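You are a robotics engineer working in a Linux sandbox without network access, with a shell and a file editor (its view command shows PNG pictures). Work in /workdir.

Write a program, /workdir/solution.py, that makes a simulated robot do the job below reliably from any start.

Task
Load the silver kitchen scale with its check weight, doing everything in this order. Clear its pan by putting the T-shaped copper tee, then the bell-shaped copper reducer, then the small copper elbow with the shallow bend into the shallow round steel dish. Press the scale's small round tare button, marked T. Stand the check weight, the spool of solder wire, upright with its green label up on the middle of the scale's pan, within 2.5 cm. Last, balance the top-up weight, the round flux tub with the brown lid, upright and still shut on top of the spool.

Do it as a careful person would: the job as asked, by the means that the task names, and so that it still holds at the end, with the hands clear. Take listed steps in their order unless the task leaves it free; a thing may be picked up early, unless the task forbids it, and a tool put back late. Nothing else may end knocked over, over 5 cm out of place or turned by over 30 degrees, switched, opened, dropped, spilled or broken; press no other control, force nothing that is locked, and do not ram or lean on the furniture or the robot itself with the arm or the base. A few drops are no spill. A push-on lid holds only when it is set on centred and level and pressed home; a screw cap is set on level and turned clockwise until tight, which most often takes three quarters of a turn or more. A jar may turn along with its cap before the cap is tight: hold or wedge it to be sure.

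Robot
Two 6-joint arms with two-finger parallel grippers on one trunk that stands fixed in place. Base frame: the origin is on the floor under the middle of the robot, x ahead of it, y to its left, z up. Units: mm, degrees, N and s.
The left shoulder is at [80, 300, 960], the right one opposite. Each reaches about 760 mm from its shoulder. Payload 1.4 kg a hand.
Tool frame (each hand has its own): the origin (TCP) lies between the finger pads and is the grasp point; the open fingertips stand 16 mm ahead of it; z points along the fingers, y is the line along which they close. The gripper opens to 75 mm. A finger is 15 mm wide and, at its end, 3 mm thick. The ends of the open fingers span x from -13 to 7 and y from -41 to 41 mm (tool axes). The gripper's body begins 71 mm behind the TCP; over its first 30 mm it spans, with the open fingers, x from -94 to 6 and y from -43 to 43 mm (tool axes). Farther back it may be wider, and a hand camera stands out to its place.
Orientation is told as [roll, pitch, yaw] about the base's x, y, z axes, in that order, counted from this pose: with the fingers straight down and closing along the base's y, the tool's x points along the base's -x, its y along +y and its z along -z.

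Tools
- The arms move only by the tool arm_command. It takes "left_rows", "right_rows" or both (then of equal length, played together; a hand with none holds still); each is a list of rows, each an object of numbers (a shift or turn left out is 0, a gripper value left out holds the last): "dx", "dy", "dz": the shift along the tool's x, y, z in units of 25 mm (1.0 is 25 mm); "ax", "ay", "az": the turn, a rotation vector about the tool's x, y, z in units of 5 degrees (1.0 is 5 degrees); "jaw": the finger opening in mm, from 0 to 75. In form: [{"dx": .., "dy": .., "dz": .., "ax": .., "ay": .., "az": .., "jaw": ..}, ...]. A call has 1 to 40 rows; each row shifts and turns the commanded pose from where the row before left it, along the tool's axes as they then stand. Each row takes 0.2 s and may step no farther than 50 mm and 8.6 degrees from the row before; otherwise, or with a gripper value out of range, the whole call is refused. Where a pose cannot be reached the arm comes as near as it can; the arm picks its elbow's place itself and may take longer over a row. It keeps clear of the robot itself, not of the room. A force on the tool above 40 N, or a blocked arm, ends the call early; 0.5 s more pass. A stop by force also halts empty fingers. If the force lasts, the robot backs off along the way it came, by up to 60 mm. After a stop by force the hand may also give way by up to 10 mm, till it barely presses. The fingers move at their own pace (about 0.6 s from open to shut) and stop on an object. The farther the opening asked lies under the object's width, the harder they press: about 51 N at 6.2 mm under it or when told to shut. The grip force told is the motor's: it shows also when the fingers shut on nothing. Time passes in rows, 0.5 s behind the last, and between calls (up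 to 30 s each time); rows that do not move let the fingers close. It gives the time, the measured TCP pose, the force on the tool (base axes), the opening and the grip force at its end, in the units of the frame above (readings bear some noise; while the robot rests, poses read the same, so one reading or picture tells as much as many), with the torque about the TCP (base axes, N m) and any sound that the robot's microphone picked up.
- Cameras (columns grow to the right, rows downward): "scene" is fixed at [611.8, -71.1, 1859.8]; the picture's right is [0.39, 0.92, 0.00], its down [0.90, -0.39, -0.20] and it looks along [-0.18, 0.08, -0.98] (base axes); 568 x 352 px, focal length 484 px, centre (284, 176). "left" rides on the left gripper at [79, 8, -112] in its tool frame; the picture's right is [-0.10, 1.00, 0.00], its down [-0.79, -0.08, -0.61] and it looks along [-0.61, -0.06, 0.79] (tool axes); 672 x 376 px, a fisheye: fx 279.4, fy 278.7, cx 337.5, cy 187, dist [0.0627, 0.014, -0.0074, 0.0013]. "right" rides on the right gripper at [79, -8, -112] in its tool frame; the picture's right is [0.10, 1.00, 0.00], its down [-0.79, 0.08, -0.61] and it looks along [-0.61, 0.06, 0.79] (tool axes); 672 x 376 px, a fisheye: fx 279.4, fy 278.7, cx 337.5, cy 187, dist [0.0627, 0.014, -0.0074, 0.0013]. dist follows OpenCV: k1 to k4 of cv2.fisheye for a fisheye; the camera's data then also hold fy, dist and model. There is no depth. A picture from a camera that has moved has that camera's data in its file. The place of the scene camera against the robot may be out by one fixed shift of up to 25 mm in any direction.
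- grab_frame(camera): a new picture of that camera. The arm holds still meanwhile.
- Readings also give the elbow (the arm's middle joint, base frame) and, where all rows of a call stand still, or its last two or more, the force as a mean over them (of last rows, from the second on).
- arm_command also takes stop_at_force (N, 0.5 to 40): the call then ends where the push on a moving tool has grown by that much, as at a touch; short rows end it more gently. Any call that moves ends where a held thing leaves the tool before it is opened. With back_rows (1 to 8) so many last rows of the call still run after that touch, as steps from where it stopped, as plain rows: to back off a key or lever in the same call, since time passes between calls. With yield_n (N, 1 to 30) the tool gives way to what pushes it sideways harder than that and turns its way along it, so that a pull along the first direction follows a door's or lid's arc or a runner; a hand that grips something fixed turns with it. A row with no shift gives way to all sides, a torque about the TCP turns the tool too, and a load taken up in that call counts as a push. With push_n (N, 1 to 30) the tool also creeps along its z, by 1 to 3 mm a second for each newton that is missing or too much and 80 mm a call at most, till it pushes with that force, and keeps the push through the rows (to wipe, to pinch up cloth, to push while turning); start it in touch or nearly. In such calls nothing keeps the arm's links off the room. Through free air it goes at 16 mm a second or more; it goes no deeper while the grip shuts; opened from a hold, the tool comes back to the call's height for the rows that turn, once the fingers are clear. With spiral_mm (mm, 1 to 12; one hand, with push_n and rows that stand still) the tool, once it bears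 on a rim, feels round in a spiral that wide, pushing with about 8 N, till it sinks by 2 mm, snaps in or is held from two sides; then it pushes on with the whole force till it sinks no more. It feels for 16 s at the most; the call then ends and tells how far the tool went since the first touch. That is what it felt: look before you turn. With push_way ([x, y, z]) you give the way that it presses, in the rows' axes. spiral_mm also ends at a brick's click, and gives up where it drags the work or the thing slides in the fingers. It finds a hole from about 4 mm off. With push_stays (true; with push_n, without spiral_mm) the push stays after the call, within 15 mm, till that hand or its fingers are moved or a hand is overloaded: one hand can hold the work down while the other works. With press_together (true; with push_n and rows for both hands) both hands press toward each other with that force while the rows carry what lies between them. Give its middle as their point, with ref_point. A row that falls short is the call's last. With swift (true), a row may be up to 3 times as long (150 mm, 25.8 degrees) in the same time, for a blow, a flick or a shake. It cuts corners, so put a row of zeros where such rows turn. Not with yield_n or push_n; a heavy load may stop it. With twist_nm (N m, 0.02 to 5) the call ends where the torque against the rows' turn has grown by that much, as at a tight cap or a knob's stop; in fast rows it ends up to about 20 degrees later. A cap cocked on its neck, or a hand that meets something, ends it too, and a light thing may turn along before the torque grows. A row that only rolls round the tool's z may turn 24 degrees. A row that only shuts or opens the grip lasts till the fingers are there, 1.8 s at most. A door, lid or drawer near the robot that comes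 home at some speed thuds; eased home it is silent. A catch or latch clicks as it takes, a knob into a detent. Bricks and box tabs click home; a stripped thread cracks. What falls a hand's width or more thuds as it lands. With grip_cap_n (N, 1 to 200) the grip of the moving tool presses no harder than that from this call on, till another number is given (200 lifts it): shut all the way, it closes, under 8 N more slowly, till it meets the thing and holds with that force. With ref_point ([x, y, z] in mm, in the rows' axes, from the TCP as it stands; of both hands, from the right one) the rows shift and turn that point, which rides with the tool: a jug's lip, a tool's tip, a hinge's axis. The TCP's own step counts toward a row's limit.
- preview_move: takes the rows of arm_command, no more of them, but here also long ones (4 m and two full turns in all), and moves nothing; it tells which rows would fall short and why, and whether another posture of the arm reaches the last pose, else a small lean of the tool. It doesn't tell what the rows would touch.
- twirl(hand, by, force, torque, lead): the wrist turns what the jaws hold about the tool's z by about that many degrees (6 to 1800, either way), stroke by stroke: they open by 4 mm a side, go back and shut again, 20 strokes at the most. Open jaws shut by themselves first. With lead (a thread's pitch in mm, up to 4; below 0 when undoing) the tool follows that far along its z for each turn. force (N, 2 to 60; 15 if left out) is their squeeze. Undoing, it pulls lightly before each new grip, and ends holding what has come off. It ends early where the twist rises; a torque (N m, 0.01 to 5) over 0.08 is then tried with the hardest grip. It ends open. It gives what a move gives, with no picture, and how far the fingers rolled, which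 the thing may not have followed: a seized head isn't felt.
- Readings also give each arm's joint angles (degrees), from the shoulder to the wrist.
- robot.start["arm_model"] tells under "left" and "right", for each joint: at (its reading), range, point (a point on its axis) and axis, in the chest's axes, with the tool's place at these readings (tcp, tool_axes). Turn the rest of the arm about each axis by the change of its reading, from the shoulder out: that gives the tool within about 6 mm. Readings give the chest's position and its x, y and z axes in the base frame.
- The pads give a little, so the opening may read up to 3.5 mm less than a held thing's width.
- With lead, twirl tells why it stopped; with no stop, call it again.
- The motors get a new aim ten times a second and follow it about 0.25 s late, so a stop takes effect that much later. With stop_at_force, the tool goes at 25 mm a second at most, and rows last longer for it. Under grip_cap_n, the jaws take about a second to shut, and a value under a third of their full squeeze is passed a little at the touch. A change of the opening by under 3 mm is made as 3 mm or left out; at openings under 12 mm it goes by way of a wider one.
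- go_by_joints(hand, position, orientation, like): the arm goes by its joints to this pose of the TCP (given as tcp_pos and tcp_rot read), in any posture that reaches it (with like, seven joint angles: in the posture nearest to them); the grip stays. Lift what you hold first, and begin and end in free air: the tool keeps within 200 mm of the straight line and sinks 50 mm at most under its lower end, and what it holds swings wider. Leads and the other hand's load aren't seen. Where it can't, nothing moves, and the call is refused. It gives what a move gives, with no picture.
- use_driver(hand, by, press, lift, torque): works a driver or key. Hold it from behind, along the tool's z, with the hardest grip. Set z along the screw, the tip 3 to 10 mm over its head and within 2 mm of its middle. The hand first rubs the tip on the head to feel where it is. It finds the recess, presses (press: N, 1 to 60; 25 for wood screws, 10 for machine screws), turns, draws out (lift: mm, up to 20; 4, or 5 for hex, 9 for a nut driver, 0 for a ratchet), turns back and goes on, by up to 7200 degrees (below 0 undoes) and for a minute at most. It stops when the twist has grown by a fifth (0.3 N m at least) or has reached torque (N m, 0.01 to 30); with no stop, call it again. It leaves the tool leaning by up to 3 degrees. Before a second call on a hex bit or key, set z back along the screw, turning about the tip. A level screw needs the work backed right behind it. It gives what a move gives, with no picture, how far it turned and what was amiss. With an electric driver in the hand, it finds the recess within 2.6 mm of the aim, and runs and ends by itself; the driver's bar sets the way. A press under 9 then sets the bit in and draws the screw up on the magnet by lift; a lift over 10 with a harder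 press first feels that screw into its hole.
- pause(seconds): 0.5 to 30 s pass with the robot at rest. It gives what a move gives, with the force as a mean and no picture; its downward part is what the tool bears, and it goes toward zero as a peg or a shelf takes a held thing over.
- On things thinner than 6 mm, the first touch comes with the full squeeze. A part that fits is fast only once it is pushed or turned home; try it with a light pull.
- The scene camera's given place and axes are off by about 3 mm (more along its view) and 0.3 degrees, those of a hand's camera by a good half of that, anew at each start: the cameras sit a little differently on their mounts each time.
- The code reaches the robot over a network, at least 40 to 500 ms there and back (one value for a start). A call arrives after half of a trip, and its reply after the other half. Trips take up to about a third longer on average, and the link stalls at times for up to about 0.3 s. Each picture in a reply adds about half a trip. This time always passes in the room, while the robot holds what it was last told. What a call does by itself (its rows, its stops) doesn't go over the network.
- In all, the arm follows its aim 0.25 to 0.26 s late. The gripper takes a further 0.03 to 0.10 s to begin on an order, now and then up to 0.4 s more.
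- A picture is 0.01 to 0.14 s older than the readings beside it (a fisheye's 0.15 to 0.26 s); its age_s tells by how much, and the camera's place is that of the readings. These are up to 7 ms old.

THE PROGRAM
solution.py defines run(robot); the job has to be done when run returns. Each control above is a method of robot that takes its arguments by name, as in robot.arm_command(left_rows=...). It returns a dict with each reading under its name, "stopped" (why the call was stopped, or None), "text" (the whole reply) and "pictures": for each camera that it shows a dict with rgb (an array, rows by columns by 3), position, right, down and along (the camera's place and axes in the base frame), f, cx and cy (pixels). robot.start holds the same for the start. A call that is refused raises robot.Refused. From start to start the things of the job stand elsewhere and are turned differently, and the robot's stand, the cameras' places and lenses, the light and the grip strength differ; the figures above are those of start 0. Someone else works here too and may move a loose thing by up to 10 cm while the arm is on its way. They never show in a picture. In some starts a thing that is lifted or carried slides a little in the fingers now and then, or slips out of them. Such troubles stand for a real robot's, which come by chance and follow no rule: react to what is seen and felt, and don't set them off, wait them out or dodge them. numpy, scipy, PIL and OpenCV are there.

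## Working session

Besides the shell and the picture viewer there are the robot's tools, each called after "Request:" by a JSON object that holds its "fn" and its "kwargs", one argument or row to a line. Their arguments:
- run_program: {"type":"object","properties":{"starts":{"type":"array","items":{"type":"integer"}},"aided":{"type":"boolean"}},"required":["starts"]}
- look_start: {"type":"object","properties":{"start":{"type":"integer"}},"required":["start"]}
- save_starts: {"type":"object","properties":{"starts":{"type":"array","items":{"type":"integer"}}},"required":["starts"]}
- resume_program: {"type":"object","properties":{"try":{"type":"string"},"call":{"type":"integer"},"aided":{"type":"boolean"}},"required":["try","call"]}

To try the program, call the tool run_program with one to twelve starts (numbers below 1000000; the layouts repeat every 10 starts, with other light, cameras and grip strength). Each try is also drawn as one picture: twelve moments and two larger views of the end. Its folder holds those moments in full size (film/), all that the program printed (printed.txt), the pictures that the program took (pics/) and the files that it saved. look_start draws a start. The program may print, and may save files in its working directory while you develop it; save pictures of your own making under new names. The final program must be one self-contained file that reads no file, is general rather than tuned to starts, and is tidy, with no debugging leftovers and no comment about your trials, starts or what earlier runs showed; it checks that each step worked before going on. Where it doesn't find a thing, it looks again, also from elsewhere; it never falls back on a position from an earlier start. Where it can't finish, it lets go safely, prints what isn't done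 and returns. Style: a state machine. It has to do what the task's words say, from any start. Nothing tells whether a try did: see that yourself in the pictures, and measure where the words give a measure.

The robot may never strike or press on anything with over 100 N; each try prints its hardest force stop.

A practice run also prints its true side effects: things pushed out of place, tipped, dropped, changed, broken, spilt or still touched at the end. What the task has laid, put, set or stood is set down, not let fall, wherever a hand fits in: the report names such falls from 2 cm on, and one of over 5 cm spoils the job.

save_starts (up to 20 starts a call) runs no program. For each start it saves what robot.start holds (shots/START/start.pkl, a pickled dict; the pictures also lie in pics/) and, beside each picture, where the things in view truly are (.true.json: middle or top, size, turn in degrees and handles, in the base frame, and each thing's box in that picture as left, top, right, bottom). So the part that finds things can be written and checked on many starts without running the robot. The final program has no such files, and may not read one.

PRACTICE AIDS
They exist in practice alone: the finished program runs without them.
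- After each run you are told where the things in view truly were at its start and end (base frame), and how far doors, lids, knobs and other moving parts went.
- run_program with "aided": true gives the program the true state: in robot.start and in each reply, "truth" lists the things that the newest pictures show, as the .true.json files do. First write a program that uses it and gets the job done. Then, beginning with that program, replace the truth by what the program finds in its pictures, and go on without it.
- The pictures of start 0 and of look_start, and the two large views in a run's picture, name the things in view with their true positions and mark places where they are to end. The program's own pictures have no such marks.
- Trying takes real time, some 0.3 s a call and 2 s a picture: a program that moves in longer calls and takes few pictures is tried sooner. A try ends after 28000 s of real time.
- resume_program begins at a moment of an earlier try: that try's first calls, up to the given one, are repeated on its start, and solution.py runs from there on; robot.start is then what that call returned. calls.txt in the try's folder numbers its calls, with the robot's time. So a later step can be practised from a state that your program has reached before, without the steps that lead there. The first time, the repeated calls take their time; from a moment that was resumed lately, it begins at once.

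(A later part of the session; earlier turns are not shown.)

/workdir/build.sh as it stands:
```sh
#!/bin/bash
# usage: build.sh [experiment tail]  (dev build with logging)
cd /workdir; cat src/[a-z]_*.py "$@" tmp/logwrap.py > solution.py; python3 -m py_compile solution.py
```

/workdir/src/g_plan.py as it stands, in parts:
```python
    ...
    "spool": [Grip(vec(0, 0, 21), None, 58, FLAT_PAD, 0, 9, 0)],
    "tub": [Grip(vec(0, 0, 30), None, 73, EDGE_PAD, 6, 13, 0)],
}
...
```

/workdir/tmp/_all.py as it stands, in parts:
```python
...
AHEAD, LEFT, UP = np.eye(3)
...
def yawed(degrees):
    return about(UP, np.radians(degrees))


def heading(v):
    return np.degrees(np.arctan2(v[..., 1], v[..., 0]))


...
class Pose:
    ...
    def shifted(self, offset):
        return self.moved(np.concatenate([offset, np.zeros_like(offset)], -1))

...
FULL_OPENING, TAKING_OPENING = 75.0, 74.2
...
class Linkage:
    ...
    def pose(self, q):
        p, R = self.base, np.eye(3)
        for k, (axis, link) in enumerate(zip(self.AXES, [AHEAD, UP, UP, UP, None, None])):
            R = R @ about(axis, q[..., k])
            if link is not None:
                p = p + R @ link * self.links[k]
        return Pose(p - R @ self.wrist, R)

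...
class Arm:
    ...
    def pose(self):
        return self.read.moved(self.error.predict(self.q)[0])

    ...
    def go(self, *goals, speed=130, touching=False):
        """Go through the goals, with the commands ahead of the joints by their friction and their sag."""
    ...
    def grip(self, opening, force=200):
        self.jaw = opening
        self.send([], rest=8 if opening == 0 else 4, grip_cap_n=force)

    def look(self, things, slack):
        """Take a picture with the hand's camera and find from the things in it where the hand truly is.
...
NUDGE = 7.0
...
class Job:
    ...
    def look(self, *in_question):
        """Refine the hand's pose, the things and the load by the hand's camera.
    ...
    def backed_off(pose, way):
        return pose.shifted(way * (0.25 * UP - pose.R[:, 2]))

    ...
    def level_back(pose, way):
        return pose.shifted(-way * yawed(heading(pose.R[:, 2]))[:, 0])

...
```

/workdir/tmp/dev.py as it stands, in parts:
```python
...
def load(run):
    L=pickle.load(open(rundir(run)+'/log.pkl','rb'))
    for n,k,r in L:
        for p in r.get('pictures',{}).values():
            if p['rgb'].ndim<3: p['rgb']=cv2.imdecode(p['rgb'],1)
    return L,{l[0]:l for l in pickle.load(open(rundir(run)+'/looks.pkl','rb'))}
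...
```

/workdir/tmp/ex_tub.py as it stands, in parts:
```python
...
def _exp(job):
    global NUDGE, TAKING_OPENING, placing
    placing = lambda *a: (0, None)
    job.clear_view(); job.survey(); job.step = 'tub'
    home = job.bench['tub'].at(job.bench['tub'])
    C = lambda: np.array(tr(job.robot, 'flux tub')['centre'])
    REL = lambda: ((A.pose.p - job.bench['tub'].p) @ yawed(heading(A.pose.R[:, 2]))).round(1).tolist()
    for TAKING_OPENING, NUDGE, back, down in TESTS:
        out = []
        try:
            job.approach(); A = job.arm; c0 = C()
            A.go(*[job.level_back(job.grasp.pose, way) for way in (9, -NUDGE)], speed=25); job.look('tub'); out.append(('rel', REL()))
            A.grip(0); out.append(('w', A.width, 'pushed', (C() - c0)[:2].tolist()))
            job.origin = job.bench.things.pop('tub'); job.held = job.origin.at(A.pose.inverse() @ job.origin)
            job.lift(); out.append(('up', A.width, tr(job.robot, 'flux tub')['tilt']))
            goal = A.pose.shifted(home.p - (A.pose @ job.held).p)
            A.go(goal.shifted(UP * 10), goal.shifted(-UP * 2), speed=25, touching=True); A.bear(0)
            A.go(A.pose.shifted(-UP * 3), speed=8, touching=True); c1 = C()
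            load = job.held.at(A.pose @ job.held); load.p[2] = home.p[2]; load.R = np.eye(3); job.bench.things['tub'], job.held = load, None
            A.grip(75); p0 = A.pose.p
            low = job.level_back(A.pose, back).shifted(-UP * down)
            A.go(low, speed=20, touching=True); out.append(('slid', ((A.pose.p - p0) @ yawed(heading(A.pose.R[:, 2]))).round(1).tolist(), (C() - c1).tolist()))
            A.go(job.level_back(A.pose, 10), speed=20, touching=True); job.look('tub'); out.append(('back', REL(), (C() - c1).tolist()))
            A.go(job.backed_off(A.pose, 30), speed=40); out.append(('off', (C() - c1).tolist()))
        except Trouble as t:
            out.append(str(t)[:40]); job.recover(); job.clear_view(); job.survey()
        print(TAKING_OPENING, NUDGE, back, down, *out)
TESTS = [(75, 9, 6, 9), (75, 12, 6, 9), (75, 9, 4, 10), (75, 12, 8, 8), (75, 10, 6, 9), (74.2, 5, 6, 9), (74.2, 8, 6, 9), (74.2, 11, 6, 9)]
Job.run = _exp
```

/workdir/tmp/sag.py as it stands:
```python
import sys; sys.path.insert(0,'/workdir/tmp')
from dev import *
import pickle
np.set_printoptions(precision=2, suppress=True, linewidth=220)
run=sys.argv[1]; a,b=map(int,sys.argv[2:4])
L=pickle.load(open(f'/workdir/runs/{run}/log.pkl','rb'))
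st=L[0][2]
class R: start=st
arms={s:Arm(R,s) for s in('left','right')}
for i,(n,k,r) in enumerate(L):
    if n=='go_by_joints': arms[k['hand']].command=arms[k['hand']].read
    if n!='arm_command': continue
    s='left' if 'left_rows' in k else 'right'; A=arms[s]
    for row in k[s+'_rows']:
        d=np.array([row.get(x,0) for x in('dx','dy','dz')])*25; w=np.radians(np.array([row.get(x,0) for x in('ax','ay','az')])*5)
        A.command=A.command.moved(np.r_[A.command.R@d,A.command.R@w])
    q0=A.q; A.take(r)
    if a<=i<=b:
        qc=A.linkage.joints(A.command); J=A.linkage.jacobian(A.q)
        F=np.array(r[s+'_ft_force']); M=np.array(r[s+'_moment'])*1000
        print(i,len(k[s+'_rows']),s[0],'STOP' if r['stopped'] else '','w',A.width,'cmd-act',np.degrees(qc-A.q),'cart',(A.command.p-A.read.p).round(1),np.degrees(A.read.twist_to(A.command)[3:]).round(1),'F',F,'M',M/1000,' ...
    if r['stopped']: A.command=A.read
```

```bash
cd /workdir/tmp; grep -n "grip\|!" ../runs/016_start3/dbg.txt | head -30; python3 sag.py 016_start3 14 68 | cut -c1-200; python3 - <<'E'
import pickle
L=pickle.load(open('/workdir/runs/016_start3/log.pkl','rb'))
for i in range(18,24):
    if L[i][0]=='arm_command': print(i, L[i][2]['text'][:900])
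E
```

```text
21:    grip 13 (0,) 73.3 56.6
27:    grip 21 (75,) 74.9 0.0
39:    grip 36 (0,) 73.3 57.1
45:    grip 44 (75,) 74.9 0.1
57:    grip 59 (0,) 73.3 56.7
63:    grip 67 (75,) 74.9 0.0
75:    grip 82 (0,) 74.1 56.0
81:    grip 90 (75,) 74.9 0.0
93:    grip 105 (0,) 73.7 55.4
99:    grip 113 (75,) 74.9 0.1
111:    grip 128 (0,) 73.3 49.9
117:    grip 136 (75,) 74.9 0.1
129:    grip 151 (0,) 73.3 55.9
135:    grip 159 (75,) 74.9 0.1
147:    grip 174 (0,) 73.7 52.3
153:    grip 182 (75,) 74.9 0.0
15 7 l  w 73.3 cmd-act [-0.11 -0.87 -0.98 -0.58 -0.   -0.07] cart [ 6.8 -1.5 12.8] [-0.3 -2.4 -0.1] F [ 0.8 -1.  -3.8] M [ 0.03 -0.04  0.04] q [ -7. -10. 117.  31.  -0.  -0.]
18 9 l  w 73.3 cmd-act [ 0.04  0.02 -0.02 -1.49  0.03  0.08] cart [ 5.4 -0.4  3.5] [-0.1 -1.5 -0. ] F [-0.5 -0.5  1.8] M [ 0.    0.12 -0.02] q [ -6. -10. 122.  25.   0.   0.]
19 5 l  w 73.3 cmd-act [-0.07  0.25  0.29 -0.9  -0.12 -0.03] cart [ 1.5 -0.2 -1.2] [ 0.  -0.4  0. ] F [-0.2 -0.8  2.8] M [ 0.07  0.15 -0.01] q [ -6. -10. 123.  25.   0.   0.]
21 4 l  w 74.9 cmd-act [-0.02  0.25  0.19 -0.5  -0.05 -0.06] cart [ 0.6 -0.  -1.5] [-0.  -0.1  0.1] F [-1.7 -0.1  0.6] M [0.02 0.04 0.01] q [ -6. -10. 123.  25.   0.   0.]
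22 6 l  w 74.9 cmd-act [ 0.13 -0.39  1.22  0.04  0.19  0.13] cart [-6.3  1.  -5.7] [ 0.   0.9 -0.1] F [ 2.9 -1.1  2.6] M [-0.02  0.04  0.02] q [ -6. -11. 125.  22.   0.   0.]
24 6 l  w 74.9 cmd-act [ 0.19 -0.67  0.4   0.58  0.11  0.16] cart [-3.5  1.2 -0.4] [ 0.1  0.3 -0. ] F [ 2.8 -1.3  0. ] M [-0.05 -0.06  0.02] q [ -6. -13. 127.  22.   0.   0.]
27 8 l  w 74.9 cmd-act [ 0.24 -0.67 -0.46  0.43  0.46  0.26] cart [0.7 0.1 5.4] [-0.2 -0.7 -0.3] F [ 0.1  0.  -2.4] M [-0.04 -0.08 -0.01] q [ -6. -21. 125.  31.   0.   0.]
29 5 l  w 74.9 cmd-act [-0.25 -0.26 -0.5   0.43 -0.24 -0.4 ] cart [ 0.1 -0.9  3.6] [-0.1 -0.3  0.2] F [ 0.1  1.6 -2.4] M [-0.01 -0.05 -0.07] q [ -7. -25. 118.  45.  -1.  -0.]
31 9 l  w 74.9 cmd-act [-0.28  0.56  0.    0.05 -0.04 -0.17] cart [-0.6 -1.5 -3.1] [-0.   0.6 -0.1] F [-0.3  1.4  0.6] M [ 0.02  0.05 -0.02] q [ -7. -17. 122.  32.  -1.  -0.]
34 13 l  w 74.9 cmd-act [-0.07  0.45 -0.68 -0.59  0.18  0.04] cart [ 5.3 -1.6  3.1] [-0.2 -0.8 -0.2] F [-3.5  0.3 -0.8] M [0.03 0.06 0.01] q [ -7.  -8. 120.  25.  -1.   0.]
36 8 l  w 73.3 cmd-act [-0.11  0.46 -0.72 -0.46  0.08 -0.06] cart [ 5.  -1.6  3. ] [-0.2 -0.7 -0.1] F [-3.4  0.6 -0.6] M [0.02 0.03 0.02] q [ -7.  -8. 120.  25.  -1.   0.]
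38 7 l  w 73.3 cmd-act [ 0.09 -0.78 -0.84 -0.8   0.22 -0.08] cart [ 6.9 -1.  11.9] [-0.5 -2.4 -0. ] F [ 1.9  0.6 -2.6] M [ 0.04 -0.02  0.  ] q [ -7. -10. 116.  31.  -1.   0.]
41 10 l  w 73.3 cmd-act [ 0.14 -0.    0.36 -1.66  0.06  0.  ] cart [4.1 0.2 1.6] [-0.2 -1.3  0.1] F [-0.7 -0.8  0.1] M [0.03 0.07 0.06] q [ -7.  -9. 122.  24.  -0.   1.]
42 5 l  w 73.3 cmd-act [ 0.01  0.67  0.37 -0.28  0.1  -0.08] cart [-1.6 -0.1 -5.5] [-0.   0.8 -0. ] F [-1.7  0.1  2.7] M [0.03 0.14 0.02] q [ -7.  -9. 123.  23.  -0.   0.]
44 4 l  w 74.9 cmd-act [ 0.03  0.69  0.41 -0.34  0.12 -0.06] cart [-1.6 -0.  -5.7] [-0.   0.8 -0. ] F [ 0.5 -0.6 -0.2] M [ 0.02 -0.05  0.02] q [ -7.  -9. 123.  23.  -0.   0.]
45 6 l  w 74.9 cmd-act [-0.05 -0.38  0.44 -0.4  -0.04 -0.07] cart [-0.7 -0.1  0.2] [-0.1 -0.3  0. ] F [ 3.2 -1.   1. ] M [0.01 0.1  0.  ] q [ -7. -10. 125.  21.  -0.   0.]
47 6 l  w 74.9 cmd-act [-0.03 -0.26  0.02  0.65  0.12 -0.15] cart [-2.3 -0.3 -0.3] [-0.1  0.4 -0. ] F [ 3.8 -1.1 -0.2] M [-0.01 -0.07 -0.01] q [ -7. -12. 127.  21.  -0.   0.]
50 8 l  w 74.9 cmd-act [ 0.01  0.01 -1.05  0.73  0.25 -0.07] cart [ 2.2 -1.   5.2] [-0.3 -0.3 -0.1] F [ 0.4 -0.1 -2.5] M [ 0.03 -0.06  0.01] q [ -7. -21. 126.  30.  -0.   0.]
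52 6 l  w 74.9 cmd-act [-0.26 -0.4  -0.62  0.5  -0.1  -0.33] cart [ 0.2 -1.4  4.9] [-0.2 -0.5  0. ] F [ 1.3  0.8 -2.2] M [-0.01 -0.05 -0.07] q [ -7. -23. 116.  45.  -1.  -0.]
54 9 l  w 74.9 cmd-act [-0.27  0.63  0.05 -0.15  0.12 -0.08] cart [-0.2 -1.9 -3.4] [-0.1  0.5 -0.3] F [-0.4  0.6  1.3] M [-0.01  0.05  0.03] q [ -8. -15. 120.  32.  -1.   0.]
57 12 l  w 74.9 cmd-act [-0.28  0.56 -0.92 -0.26 -0.15 -0.36] cart [ 5.2 -2.2  3.2] [-0.2 -0.6  0.1] F [-3.6  0.7 -1. ] M [-0.02  0.03  0.02] q [ -8.  -7. 120.  25.  -1.  -0.]
59 8 l  w 73.3 cmd-act [-0.32  0.14 -0.5  -0.36 -0.18 -0.39] cart [ 3.6 -2.2  3.2] [-0.2 -0.7  0.1] F [-0.6  0.7  0.7] M [0.05 0.02 0.02] q [ -8.  -6. 119.  25.  -1.   0.]
61 7 l  w 73.3 cmd-act [-0.04 -1.02 -0.82 -0.93 -0.11 -0.24] cart [ 7.3 -1.1 13.5] [-0.4 -2.7  0.2] F [ 0.7 -0.5 -3.3] M [ 0.02 -0.04  0.03] q [ -7.  -8. 115.  31.  -1.  -0.]
64 10 l  w 73.3 cmd-act [ 0.11  0.02  0.29 -1.72  0.15  0.15] cart [ 4.6 -0.2  2. ] [-0.2 -1.4 -0.1] F [-0.4 -0.3  0.5] M [0.02 0.1  0.01] q [ -7.  -9. 122.  25.   0.   1.]
65 5 l  w 73.3 cmd-act [-0.08  0.63  0.37 -0.45 -0.04 -0.2 ] cart [-0.9 -0.4 -4.9] [-0.   0.6  0.1] F [-3.9  0.3  2.8] M [0.07 0.08 0.01] q [ -7.  -9. 122.  24.   0.   1.]
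67 4 l  w 74.9 cmd-act [ 0.01  0.65  0.43 -0.52  0.06 -0.2 ] cart [-0.9 -0.1 -5.2] [-0.1  0.6  0.1] F [-0.5 -0.7  1. ] M [ 0.02 -0.07  0.  ] q [ -7.  -9. 122.  24.   0.   1.]
68 6 l  w 74.9 cmd-act [-0.13  0.68  0.93  0.34 -0.1  -0.13] cart [ -6.9   0.2 -10.5] [0.2 1.9 0. ] F [ 0.9 -1.1  2.7] M [ 0.04 -0.02 -0.01] q [ -7.  -9. 123.  21.   0.   1.]
18 clock: 36.4
left_tcp_pos: [395.9, 263.2, 920.6]
left_tcp_rot: [0.2, -42.9, -6.7]
left_ft_force: [-0.5, -0.5, 1.8]
left_mean force: [-0.18, -0.22, 1.56]
left_moment: [0.0, 0.12, -0.02]
left_width: 73.3
left_grip_force: 56.6
left_joint angles: [6.3, -10.4, 0.0, 135.8, 11.8, 89.9, -0.3]
left_elbow: [32.0, 303.0, 1219.8]
right_tcp_pos: [275.4, -426.3, 1048.4]
right_tcp_rot: [-0.2, -14.6, -30.0]
right_ft_force: [1.1, -0.1, 0.8]
right_mean force: [1.73, -0.3, 0.61]
right_moment: [-0.03, -0.01, -0.04]
right_width: 37.8
right_grip_force: 0.1
right_joint angles: [-30.2, -6.6, 0.0, 94.4, 77.7, 90.1, -0.2]
right_elbow: [51.0, -294.9, 1222.0]
left joints allow a turn about the tool's z of: [120.0, -120.0]
chest position: [0.1, -0.1, 960.1]
chest axes: [[1.0, 0.0, 0.0], [0.0, 1.0, 0.0], [0.0, 0.0, 1.0]]
19 clock: 38.0
left_tcp_pos: [394.0, 263.8, 915.9]
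left_tcp_rot: [0.1, -42.4, -6.6]
left_ft_force: [-0.2, -0.8, 2.8]
left_mean force: [-0.22, -0.53, 2.68]
left_moment: [0.07, 0.15, -0.01]
left_width: 73.3
left_grip_force: 56.4
left_joint angles: [6.2, -10.2, 0.0, 136.5, 11.3, 89.8, -0.3]
left_elbow: [33.9, 302.9, 1220.2]
right_tcp_pos: [275.4, -426.3, 1048.4]
right_tcp_rot: [-0.2, -14.6, -30.0]
right_ft_force: [1.4, -1.1, 0.7]
right_mean force: [1.39, -0.32, 0.7]
right_moment: [-0.06, -0.03, -0.03]
right_width: 37.8
right_grip_force: 0.1
right_joint angles: [-30.2, -6.6, 0.0, 94.4, 77.7, 90.1, -0.2]
right_elbow: [51.0, -294.9, 1222.0]
left joints allow a turn about the tool's z of: [120.0, -120.0]
chest position: [0.1, -0.1, 960.1]
chest axes: [[1.0, 0.0, 0.0], [0.0, 1.0, 0.0], [0.0, 0.0, 1.0]]
21 clock: 39.4
left_tcp_pos: [394.9, 263.6, 916.2]
left_tcp_rot: [0.2, -42.7, -6.7]
left_ft_force: [-1.7, -0.1, 0.6]
left_mean force: [-1.46, -0.11, 1.79]
left_moment: [0.02, 0.04, 0.01]
left_width: 74.9
left_grip_force: 0.0
left_joint angles: [6.2, -10.2, 0.0, 136.6, 10.8, 89.9, -0.3]
left_elbow: [33.9, 302.9, 1220.2]
right_tcp_pos: [275.4, -426.3, 1048.4]
right_tcp_rot: [-0.2, -14.6, -30.0]
right_ft_force: [1.7, 0.1, 0.4]
right_mean force: [1.47, -0.44, 0.42]
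right_moment: [-0.04, -0.03, -0.02]
right_width: 37.8
right_grip_force: 0.1
right_joint angles: [-30.2, -6.7, 0.0, 94.4, 77.7, 90.1, -0.2]
right_elbow: [51.0, -294.9, 1222.0]
left joints allow a turn about the tool's z of: [120.0, -120.0]
chest position: [0.1, -0.1, 960.1]
chest axes: [[1.0, 0.0, 0.0], [0.0, 1.0, 0.0], [0.0, 0.0, 1.0]]
22 clock: 41.2
left_tcp_pos: [395.6, 263.8, 915.4]
left_tcp_rot: [0.3, -44.4, -6.7]
left_ft_force: [2.9, -1.1, 2.6]
left_mean force: [3.31, -1.05, 2.17]
left_moment: [-0.02, 0.04, 0.02]
left_width: 74.9
left_grip_force: 0.2
left_joint angles: [6.2, -11.0, 0.0, 138.5, 8.1, 89.9, -0.4]
left_elbow: [30.4, 303.0, 1219.1]
right_tcp_pos: [275.4, -426.3, 1048.4]
right_tcp_rot: [-0.2, -14.6, -30.0]
right_ft_force: [1.0, 0.0, 1.6]
right_mean force: [1.69, -0.35, 0.56]
right_moment: [-0.04, -0.03, -0.06]
right_width: 37.8
right_grip_force: 0.1
right_joint angles: [-30.2, -6.7, 0.0, 94.4, 77.7, 90.1, -0.2]
right_elbow: [51.0, -294.9, 1222.0]
left joints allow a turn about the tool's z of: [120.0, -120.0]
chest position: [0.1, -0.1, 960.1]
chest axes: [[1.0, 0.0, 0.0], [0.0, 1.0, 0.0], [0.0, 0.0, 1.0]]
```

```bash
cd /workdir
python3 - <<'E'
p='/workdir/tmp/ex_tub.py'; s=open(p).read()
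a=s.index("            A.grip(75); p0"); b=s.index("        except Trouble")
s=s[:a]+'''            A.grip(75); p0 = A.pose.p
            A.go(job.level_back(A.pose, back).shifted(-UP * down), speed=20, touching=True); job.look('tub'); out.append(('back', ((A.pose.p - p0) @ yawed(heading(A.pose.R[:, 2]))).round(1).tolist(), REL(), (C() - c1).tolist()))
            if np.linalg.norm(C() - c1) > 4:
                A.go(job.level_back(A.pose, -10), speed=20, touching=True); A.go(job.level_back(A.pose, 14).shifted(-UP * 18), speed=20, touching=True); out.append(('again', (C() - c1).tolist()))
            A.go(job.backed_off(A.pose, 30), speed=40); out.append(('off', (C() - c1).tolist()))
            if np.linalg.norm(C() - c1) > 20: print(*out); return
'''+s[b:]
s=s.replace("job.look('tub'); out.append(('rel', REL()))","job.look('tub'); out.append(('op', A.width, 'rel', REL()))")
s=s[:s.index('TESTS = [')]+'TESTS = [(op, n, 12, 0) for n in (4, 7, 10) for op in (73.3, 72.5, 71.7, 70.9)]\nJob.run = _exp\n'
open(p,'w').write(s)
E
sed -i 's/None, 73, EDGE_PAD, 6, 13, 0/None, 73, EDGE_PAD, 6, 10, 0/' src/g_plan.py
./build.sh tmp/ex_tub.py
```

```text
(no output)
```

Request:
{"fn": "run_program", "kwargs": {
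  "starts": [0,3],
  "aided": true
}}

```text
start 0: the program ran to its end; ended at 324 s after 231 calls; force stops 0; side effects: none; picture: runs/017_start0/film.png
truly, at the start (base frame, mm): copper tee middle [608.0, 67.0, 919.0], turned 90.0 degrees; steel parts dish middle [646.0, 214.0, 911.0], turned 170.0 degrees; copper reducer coupling middle [619.0, -33.0, 942.0], turned -18.0 degrees; shallow copper elbow middle [545.0, 75.0, 917.0], turned 90.0 degrees; kitchen scale tare button middle [474.0, -35.0, 909.0], slid to -0.0 (shut 0.0, open 2.0); solder wire spool middle [556.0, -214.0, 911.0], turned 90.0 degrees; kitchen scale pan top [578.0, 20.0, 908.0], turned -90.0 degrees; flux tub middle [460.0, 210.0, 908.0], turned 90.0 degrees; flux tub lid middle [460.0, 210.0, 924.0], turned 90.0 degrees; eighth bend of the thin copper strip middle [420.0, 541.0, 890.0], turned to -0.0 degrees (shut 0.0, open 70.0); seventh bend of the thin copper strip middle [457.0, 542.0, 890.0], turned to -0.0 degrees (shut 0.0, open 70.0); sixth bend of the thin copper strip middle [493.0, 542.0, 890.0], turned to -0.0 degrees (shut 0.0, open 70.0); fifth bend of the thin copper strip middle [529.0, 543.0, 890.0], turned to -0.0 degrees (shut 0.0, open 70.0); thin copper strip middle [565.0, 543.0, 890.0], turned 90.0 degrees; kitchen scale middle [560.0, 20.0, 899.0], turned -90.0 degrees; fourth bend of the thin copper strip middle [601.0, 544.0, 890.0], turned to -0.0 degrees (shut 0.0, open 70.0)
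truly, at the end (base frame, mm): copper tee middle [608.0, 67.0, 919.0], turned 90.0 degrees; steel parts dish middle [650.0, 214.0, 911.0], turned 172.0 degrees; copper reducer coupling middle [619.0, -33.0, 942.0], turned -18.0 degrees; shallow copper elbow middle [545.0, 75.0, 917.0], turned 90.0 degrees; kitchen scale tare button middle [474.0, -35.0, 909.0], slid to -0.0 (shut 0.0, open 2.0); solder wire spool middle [556.0, -214.0, 911.0], turned 90.0 degrees; kitchen scale pan top [578.0, 20.0, 908.0], turned -90.0 degrees; flux tub middle [474.0, 206.0, 908.0], turned 16.0 degrees; flux tub lid middle [474.0, 206.0, 924.0], turned 16.0 degrees; kitchen scale middle [560.0, 20.0, 899.0], turned -90.0 degrees; eighth bend of the thin copper strip middle [420.0, 541.0, 890.0], turned to -0.0 degrees (shut 0.0, open 70.0); seventh bend of the thin copper strip middle [457.0, 542.0, 890.0], turned to -0.0 degrees (shut 0.0, open 70.0); sixth bend of the thin copper strip middle [493.0, 542.0, 890.0], turned to -0.0 degrees (shut 0.0, open 70.0); fifth bend of the thin copper strip middle [529.0, 543.0, 890.0], turned to -0.0 degrees (shut 0.0, open 70.0); thin copper strip middle [565.0, 543.0, 890.0], turned 90.0 degrees; fourth bend of the thin copper strip middle [601.0, 544.0, 890.0], turned to -0.0 degrees (shut 0.0, open 70.0)
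truly, parts that move: kitchen scale tare button slides from 0 (shut) to 2 (open) mm: -0 at the start, -0 to -0 on the way, -0 at the end; eighth bend of the thin copper strip turns from 0 (shut) to 70 (open) degrees: -0 at the start, -0 to -0 on the way, -0 at the end; seventh bend of the thin copper strip turns from 0 (shut) to 70 (open) degrees: -0 at the start, -0 to -0 on the way, -0 at the end; sixth bend of the thin copper strip turns from 0 (shut) to 70 (open) degrees: -0 at the start, -0 to -0 on the way, -0 at the end; fifth bend of the thin copper strip turns from 0 (shut) to 70 (open) degrees: -0 at the start, -0 to -0 on the way, -0 at the end; fourth bend of the thin copper strip turns from 0 (shut) to 70 (open) degrees: -0 at the start, -0 to -0 on the way, -0 at the end; third bend of the thin copper strip turns from 0 (shut) to 70 (open) degrees: -0 at the start, -0 to -0 on the way, -0 at the end
73.3 4 12 0 ('op', 73.1, 'rel', [-21.6, -0.6, 24.1]) stopped in row 1 (left hand): the held t
72.5 4 12 0 ('op', 71.8, 'rel', [-21.8, 0.6, 24.3]) ('w', 71.8, 'pushed', [4.0, -1.0]) ('up', 71.8, 1) ('back', [-10.4, 0.7, 2.2], [-34.6, 1.0, 25.9], [0.0, 0.0, 0.0]) ('off', [0.0, 0.0, 0.0])
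71.7 4 12 0 ('op', 72.2, 'rel', [-23.6, 0.3, 22.8]) ('w', 70.7, 'pushed', [7.0, -2.0]) ('up', 70.7, 0) ('back', [-12.8, 0.3, -0.1], [-39.6, 1.6, 23.0], [0.0, 0.0, 0.0]) ('off', [0.0, 0.0, 0.0])
70.9 4 12 0 ('op', 71.0, 'rel', [-22.8, -0.4, 24.8]) stopped in row 3 (left hand): the held t
73.3 7 12 0 ('op', 73.4, 'rel', [-21.3, 0.1, 24.4]) stopped in row 4 (left hand): the held t
72.5 7 12 0 ('op', 72.8, 'rel', [-23.8, -0.7, 22.8]) ('w', 71.7, 'pushed', [4.0, -3.0]) ('up', 71.7, 1) ('back', [-8.4, 1.4, 3.0], [-32.9, 1.3, 25.8], [-1.0, 0.0, -1.0]) ('off', [-1.0, 0.0, -1.0])
71.7 7 12 0 ('op', 72.2, 'rel', [-20.6, 1.4, 24.3]) ('w', 70.9, 'pushed', [10.0, -2.0]) ('up', 70.9, 0) ('back', [-9.5, 0.9, 2.0], [-35.3, 2.3, 26.8], [0.0, 0.0, 0.0]) ('off', [0.0, 0.0, 0.0])
70.9 7 12 0 ('op', 71.0, 'rel', [-19.7, -1.4, 24.9]) stopped in row 2 (left hand): the held t
73.3 10 12 0 ('op', 73.1, 'rel', [-17.4, -1.3, 26.6]) ('w', 71.5, 'pushed', [13.0, -4.0]) ('up', 71.5, 1) ('back', [-10.9, 0.0, 2.2], [-34.2, 0.2, 28.9], [-1.0, 1.0, 0.0]) ('off', [-1.0, 1.0, 0.0])
72.5 10 12 0 ('op', 73.9, 'rel', [-15.8, -0.6, 26.0]) ('w', 73.4, 'pushed', [8.0, -3.0]) ('up', 73.4, 1) ('back', [-8.3, -0.3, 3.7], [-28.8, -0.2, 29.9], [1.0, 0.0, 0.0]) ('off', [1.0, 0.0, 0.0])
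71.7 10 12 0 ('op', 72.2, 'rel', [-18.8, -1.3, 22.3]) stopped in row 1 (left hand): the held t
70.9 10 12 0 ('op', 70.1, 'rel', [-17.3, -2.4, 26.0]) ('w', 69.9, 'pushed', [17.0, -4.0]) ('up', 69.9, 0) ('back', [-10.1, 0.7, -0.3], [-31.5, 1.1, 26.0], [0.0, 1.0, 0.0]) ('off', [0.0, 1.0, 0.0])

start 3: the program ran to its end; ended at 318 s after 236 calls; force stops 0; side effects: none; picture: runs/017_start3/film.png
truly, at the start (base frame, mm): copper tee middle [558.0, 117.0, 919.0], turned 90.0 degrees; steel parts dish middle [654.0, 261.0, 911.0], turned -108.0 degrees; copper reducer coupling middle [493.0, 49.0, 942.0], turned 173.0 degrees; shallow copper elbow middle [495.0, 125.0, 917.0], turned 90.0 degrees; kitchen scale tare button middle [424.0, 15.0, 909.0], slid to -0.0 (shut 0.0, open 2.0); solder wire spool middle [447.0, -133.0, 911.0], turned 90.0 degrees; kitchen scale pan top [528.0, 70.0, 908.0], turned -90.0 degrees; flux tub middle [410.0, 260.0, 908.0], turned 90.0 degrees; flux tub lid middle [410.0, 260.0, 924.0], turned 90.0 degrees; kitchen scale middle [510.0, 70.0, 899.0], turned -90.0 degrees; tape measure middle [660.0, -130.0, 923.0], turned 120.0 degrees; eighth bend of the thin copper strip middle [370.0, 591.0, 890.0], turned to -0.0 degrees (shut 0.0, open 70.0); seventh bend of the thin copper strip middle [407.0, 592.0, 890.0], turned to -0.0 degrees (shut 0.0, open 70.0); sixth bend of the thin copper strip middle [443.0, 592.0, 890.0], turned to -0.0 degrees (shut 0.0, open 70.0); fifth bend of the thin copper strip middle [479.0, 593.0, 890.0], turned to -0.0 degrees (shut 0.0, open 70.0); thin copper strip middle [515.0, 593.0, 890.0], turned 90.0 degrees
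truly, at the end (base frame, mm): copper tee middle [558.0, 117.0, 919.0], turned 90.0 degrees; steel parts dish middle [654.0, 261.0, 911.0], turned -108.0 degrees; copper reducer coupling middle [493.0, 49.0, 942.0], turned 173.0 degrees; shallow copper elbow middle [495.0, 125.0, 917.0], turned 90.0 degrees; kitchen scale tare button middle [424.0, 15.0, 909.0], slid to -0.0 (shut 0.0, open 2.0); solder wire spool middle [447.0, -133.0, 911.0], turned 90.0 degrees; kitchen scale pan top [528.0, 70.0, 908.0], turned -90.0 degrees; flux tub middle [511.0, 236.0, 908.0], turned 70.0 degrees; eighth bend of the thin copper strip middle [370.0, 591.0, 890.0], turned to -0.0 degrees (shut 0.0, open 70.0); seventh bend of the thin copper strip middle [407.0, 592.0, 890.0], turned to -0.0 degrees (shut 0.0, open 70.0); sixth bend of the thin copper strip middle [443.0, 592.0, 890.0], turned to -0.0 degrees (shut 0.0, open 70.0); flux tub lid middle [511.0, 236.0, 924.0], turned 70.0 degrees; fourth bend of the thin copper strip middle [551.0, 594.0, 890.0], turned to -0.0 degrees (shut 0.0, open 70.0); third bend of the thin copper strip middle [587.0, 594.0, 890.0], turned to -0.0 degrees (shut 0.0, open 70.0); first bend of the large copper sheet middle [578.0, 650.0, 890.0], turned to -0.0 degrees (shut 0.0, open 45.0); second bend of the thin copper strip middle [623.0, 595.0, 890.0], turned to -0.0 degrees (shut 0.0, open 70.0)
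truly, parts that move: kitchen scale tare button slides from 0 (shut) to 2 (open) mm: -0 at the start, -0 to -0 on the way, -0 at the end; eighth bend of the thin copper strip turns from 0 (shut) to 70 (open) degrees: -0 at the start, -0 to -0 on the way, -0 at the end; seventh bend of the thin copper strip turns from 0 (shut) to 70 (open) degrees: -0 at the start, -0 to -0 on the way, -0 at the end; sixth bend of the thin copper strip turns from 0 (shut) to 70 (open) degrees: -0 at the start, -0 to -0 on the way, -0 at the end; fifth bend of the thin copper strip turns from 0 (shut) to 70 (open) degrees: -0 at the start, -0 to -0 on the way, -0 at the end; fourth bend of the thin copper strip turns from 0 (shut) to 70 (open) degrees: -0 at the start, -0 to -0 on the way, -0 at the end; third bend of the thin copper strip turns from 0 (shut) to 70 (open) degrees: -0 at the start, -0 to -0 on the way, -0 at the end; second bend of the thin copper strip turns from 0 (shut) to 70 (open) degrees: -0 at the start, -0 to -0 on the way, -0 at the end
73.3 4 12 0 ('op', 72.9, 'rel', [-21.6, 2.6, 24.0]) ('w', 71.8, 'pushed', [5.0, -2.0]) ('up', 71.8, 1) ('back', [-10.6, 0.2, 1.9], [-34.7, 1.8, 25.6], [0.0, 0.0, 0.0]) ('off', [0.0, 0.0, 0.0])
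72.5 4 12 0 ('op', 74.1, 'rel', [-17.7, 2.1, 24.6]) ('w', 73.7, 'pushed', [2.0, -3.0]) ('up', 73.7, 1) ('back', [-10.3, -0.1, 2.6], [-29.4, 1.8, 26.9], [1.0, 0.0, 0.0]) ('off', [1.0, 0.0, 0.0])
71.7 4 12 0 ('op', 72.2, 'rel', [-22.2, 2.9, 22.1]) ('w', 71.0, 'pushed', [7.0, -4.0]) ('up', 71.0, 1) ('back', [-10.8, -0.2, 1.6], [-37.2, 1.4, 23.3], [0.0, -1.0, 0.0]) ('off', [0.0, -1.0, 0.0])
70.9 4 12 0 ('op', 71.0, 'rel', [-21.2, 0.2, 24.2]) ('w', 0.0, 'pushed', [38.0, -10.0]) the tub is not in the fingers
73.3 7 12 0 ('op', 72.9, 'rel', [-19.8, 0.1, 24.2]) ('w', 71.8, 'pushed', [10.0, -4.0]) ('up', 71.8, 0) ('back', [-11.2, -0.3, 1.9], [-34.2, 1.3, 26.2], [0.0, 0.0, 0.0]) ('off', [0.0, 0.0, 0.0])
72.5 7 12 0 ('op', 74.5, 'rel', [-16.8, 2.9, 25.0]) ('w', 73.7, 'pushed', [4.0, -2.0]) ('up', 73.7, 1) ('back', [-11.9, -0.1, 0.7], [-31.2, 2.3, 25.7], [-1.0, 0.0, 0.0]) ('off', [-1.0, 0.0, 0.0])
71.7 7 12 0 ('op', 72.2, 'rel', [-18.4, -0.6, 24.9]) ('w', 0.0, 'pushed', [42.0, -11.0]) the tub is not in the fingers
70.9 7 12 0 ('op', 70.6, 'rel', [-19.8, -1.0, 24.9]) ('w', 0.0, 'pushed', [44.0, -8.0]) the tub is not in the fingers
73.3 10 12 0 ('op', 72.9, 'rel', [-15.2, -1.0, 23.4]) ('w', 71.8, 'pushed', [11.0, -3.0]) ('up', 71.8, 0) ('back', [-13.1, -0.2, -0.1], [-30.9, -0.0, 24.2], [-1.0, 0.0, 0.0]) ('off', [-1.0, 0.0, 0.0])
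72.5 10 12 0 ('op', 74.1, 'rel', [-14.1, 3.0, 24.7]) ('w', 73.7, 'pushed', [8.0, -3.0]) ('up', 73.7, 1) ('back', [-10.3, 0.4, 1.7], [-29.1, 1.7, 26.2], [1.0, 0.0, 0.0]) ('off', [1.0, 0.0, 0.0])
71.7 10 12 0 ('op', 72.2, 'rel', [-16.7, -0.8, 23.7]) ('w', 0.0, 'pushed', [44.0, -10.0]) the tub is not in the fingers
70.9 10 12 0 ('op', 71.0, 'rel', [-17.5, -1.9, 23.8]) ('w', 0.0, 'pushed', [42.0, -11.0]) the tub is not in the fingers
```

```bash
cd /workdir; for r in 015_start4 017_start0 017_start3; do echo $r; python3 - $r <<'E'
import pickle,sys
L=pickle.load(open(f'/workdir/runs/{sys.argv[1]}/log.pkl','rb'))
last=None; out=[]
for i,(n,k,r) in enumerate(L):
    if n=='arm_command':
        s='left' if 'left_rows' in k else 'right'
        j=k[s+'_rows'][0]['jaw']; item=(j,r[s+'_width'])
        if item!=last: out.append(f"{j:g}:{r[s+'_width']}({r[s+'_grip_force']:.0f})" if not last or j!=last[0] else f">{r[s+'_width']}({r[s+'_grip_force']:.0f})")
        if j==75 and last and last[0]==0: out.append('\n')
        last=item
print(' '.join(out))
E
done
```

```text
015_start4
37.5:38.1(0) 75:75.0(0) 37.5:38.1(0) 74.2:74.1(0) 0:72.2(59) 75:75.0(0) 
 0:73.5(54) 75:75.0(0) 
 74.2:75.0(0) >74.1(12) 0:73.5(57) 75:75.0(0) 
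 37.5:38.1(0) 74.2:74.1(0) 37.5:38.1(0) 75:75.0(0) 37.5:38.1(0) 74.2:74.1(0) 37.5:38.1(0) 75:75.0(0) 37.5:38.1(0) 74.2:74.1(0) 0:72.5(59) 75:75.0(0) 
 37.5:38.1(0) 74.2:74.1(0) 37.5:38.1(0)
017_start0
37.5:38.1(0) 73.3:73.0(0) >73.1(1) 0:0.0(36) 73.3:73.0(0) 37.5:38.1(0) 72.5:73.0(0) >71.8(46) 0:71.8(45) 75:75.0(0) 
 71.7:72.0(0) >72.2(1) 0:70.7(48) 75:75.0(0) 
 70.9:71.0(0) 0:0.0(39) 70.9:70.6(0) 37.5:37.4(0) 73.3:73.4(0) 0:0.0(40) 73.3:73.4(0) 37.5:37.4(0) 72.5:72.5(0) >72.8(2) 0:71.7(46) 75:75.0(0) 
 71.7:72.0(0) >72.2(1) 0:70.9(48) 75:75.0(0) 
 70.9:71.0(0) 0:0.0(39) 70.9:71.0(0) 37.5:38.1(0) 73.3:73.0(0) >73.1(0) 0:71.5(51) 75:75.0(0) 
 72.5:75.0(0) >73.9(15) 0:73.4(49) 75:75.0(0) 
 71.7:72.0(0) >72.2(0) 0:0.0(40) 71.7:71.4(0) 37.5:37.3(0) 70.9:71.4(0) >70.1(45) 0:69.9(45) 75:75.0(0) 

017_start3
37.5:37.8(0) 73.3:72.9(0) 0:71.8(50) 75:74.9(0) 
 72.5:74.9(0) >74.1(17) 0:73.7(55) 75:74.9(0) 
 71.7:72.2(0) 0:71.0(55) 75:74.9(0) 
 70.9:71.0(0) 0:0.0(43) 70.9:71.0(0) 37.5:37.1(0) 73.3:72.9(0) 0:71.8(55) 75:74.9(0) 
 72.5:74.9(0) >74.5(18) 0:73.7(54) 75:74.9(0) 
 71.7:72.2(0) 0:0.0(43) 71.7:71.4(0) 37.5:37.4(0) 70.9:70.6(0) 0:0.0(42) 70.9:71.0(0) 37.5:37.8(0) 73.3:72.9(0) 0:71.8(52) >71.4(52) 75:74.9(0) 
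 72.5:74.9(0) >74.1(18) 0:73.7(54) 75:74.9(0) 
 71.7:72.2(0) 0:0.0(44) 71.7:71.8(0) 37.5:37.8(0) 70.9:71.0(0) 0:0.0(44) 70.9:71.0(0) 37.5:37.8(0)
```

```bash
cd /workdir
python3 - <<'E'
p='/workdir/tmp/ex_tub.py'; s=open(p).read()
s=s[:s.index('TESTS = [')]+'TESTS = [(75, n, b, d) for n in (12, 12, 8, 4) for b, d in ((14, 14), (16, 9), (12, 18))]\nJob.run = _exp\n'
s=s.replace("        print(TAKING_OPENING, NUDGE, back, down, *out)","        print(NUDGE, back, down, *[str(o).replace('.0','').replace(' ','').replace(chr(39),'') for o in out])")
open(p,'w').write(s)
E
./build.sh tmp/ex_tub.py
```

```text
(no output)
```

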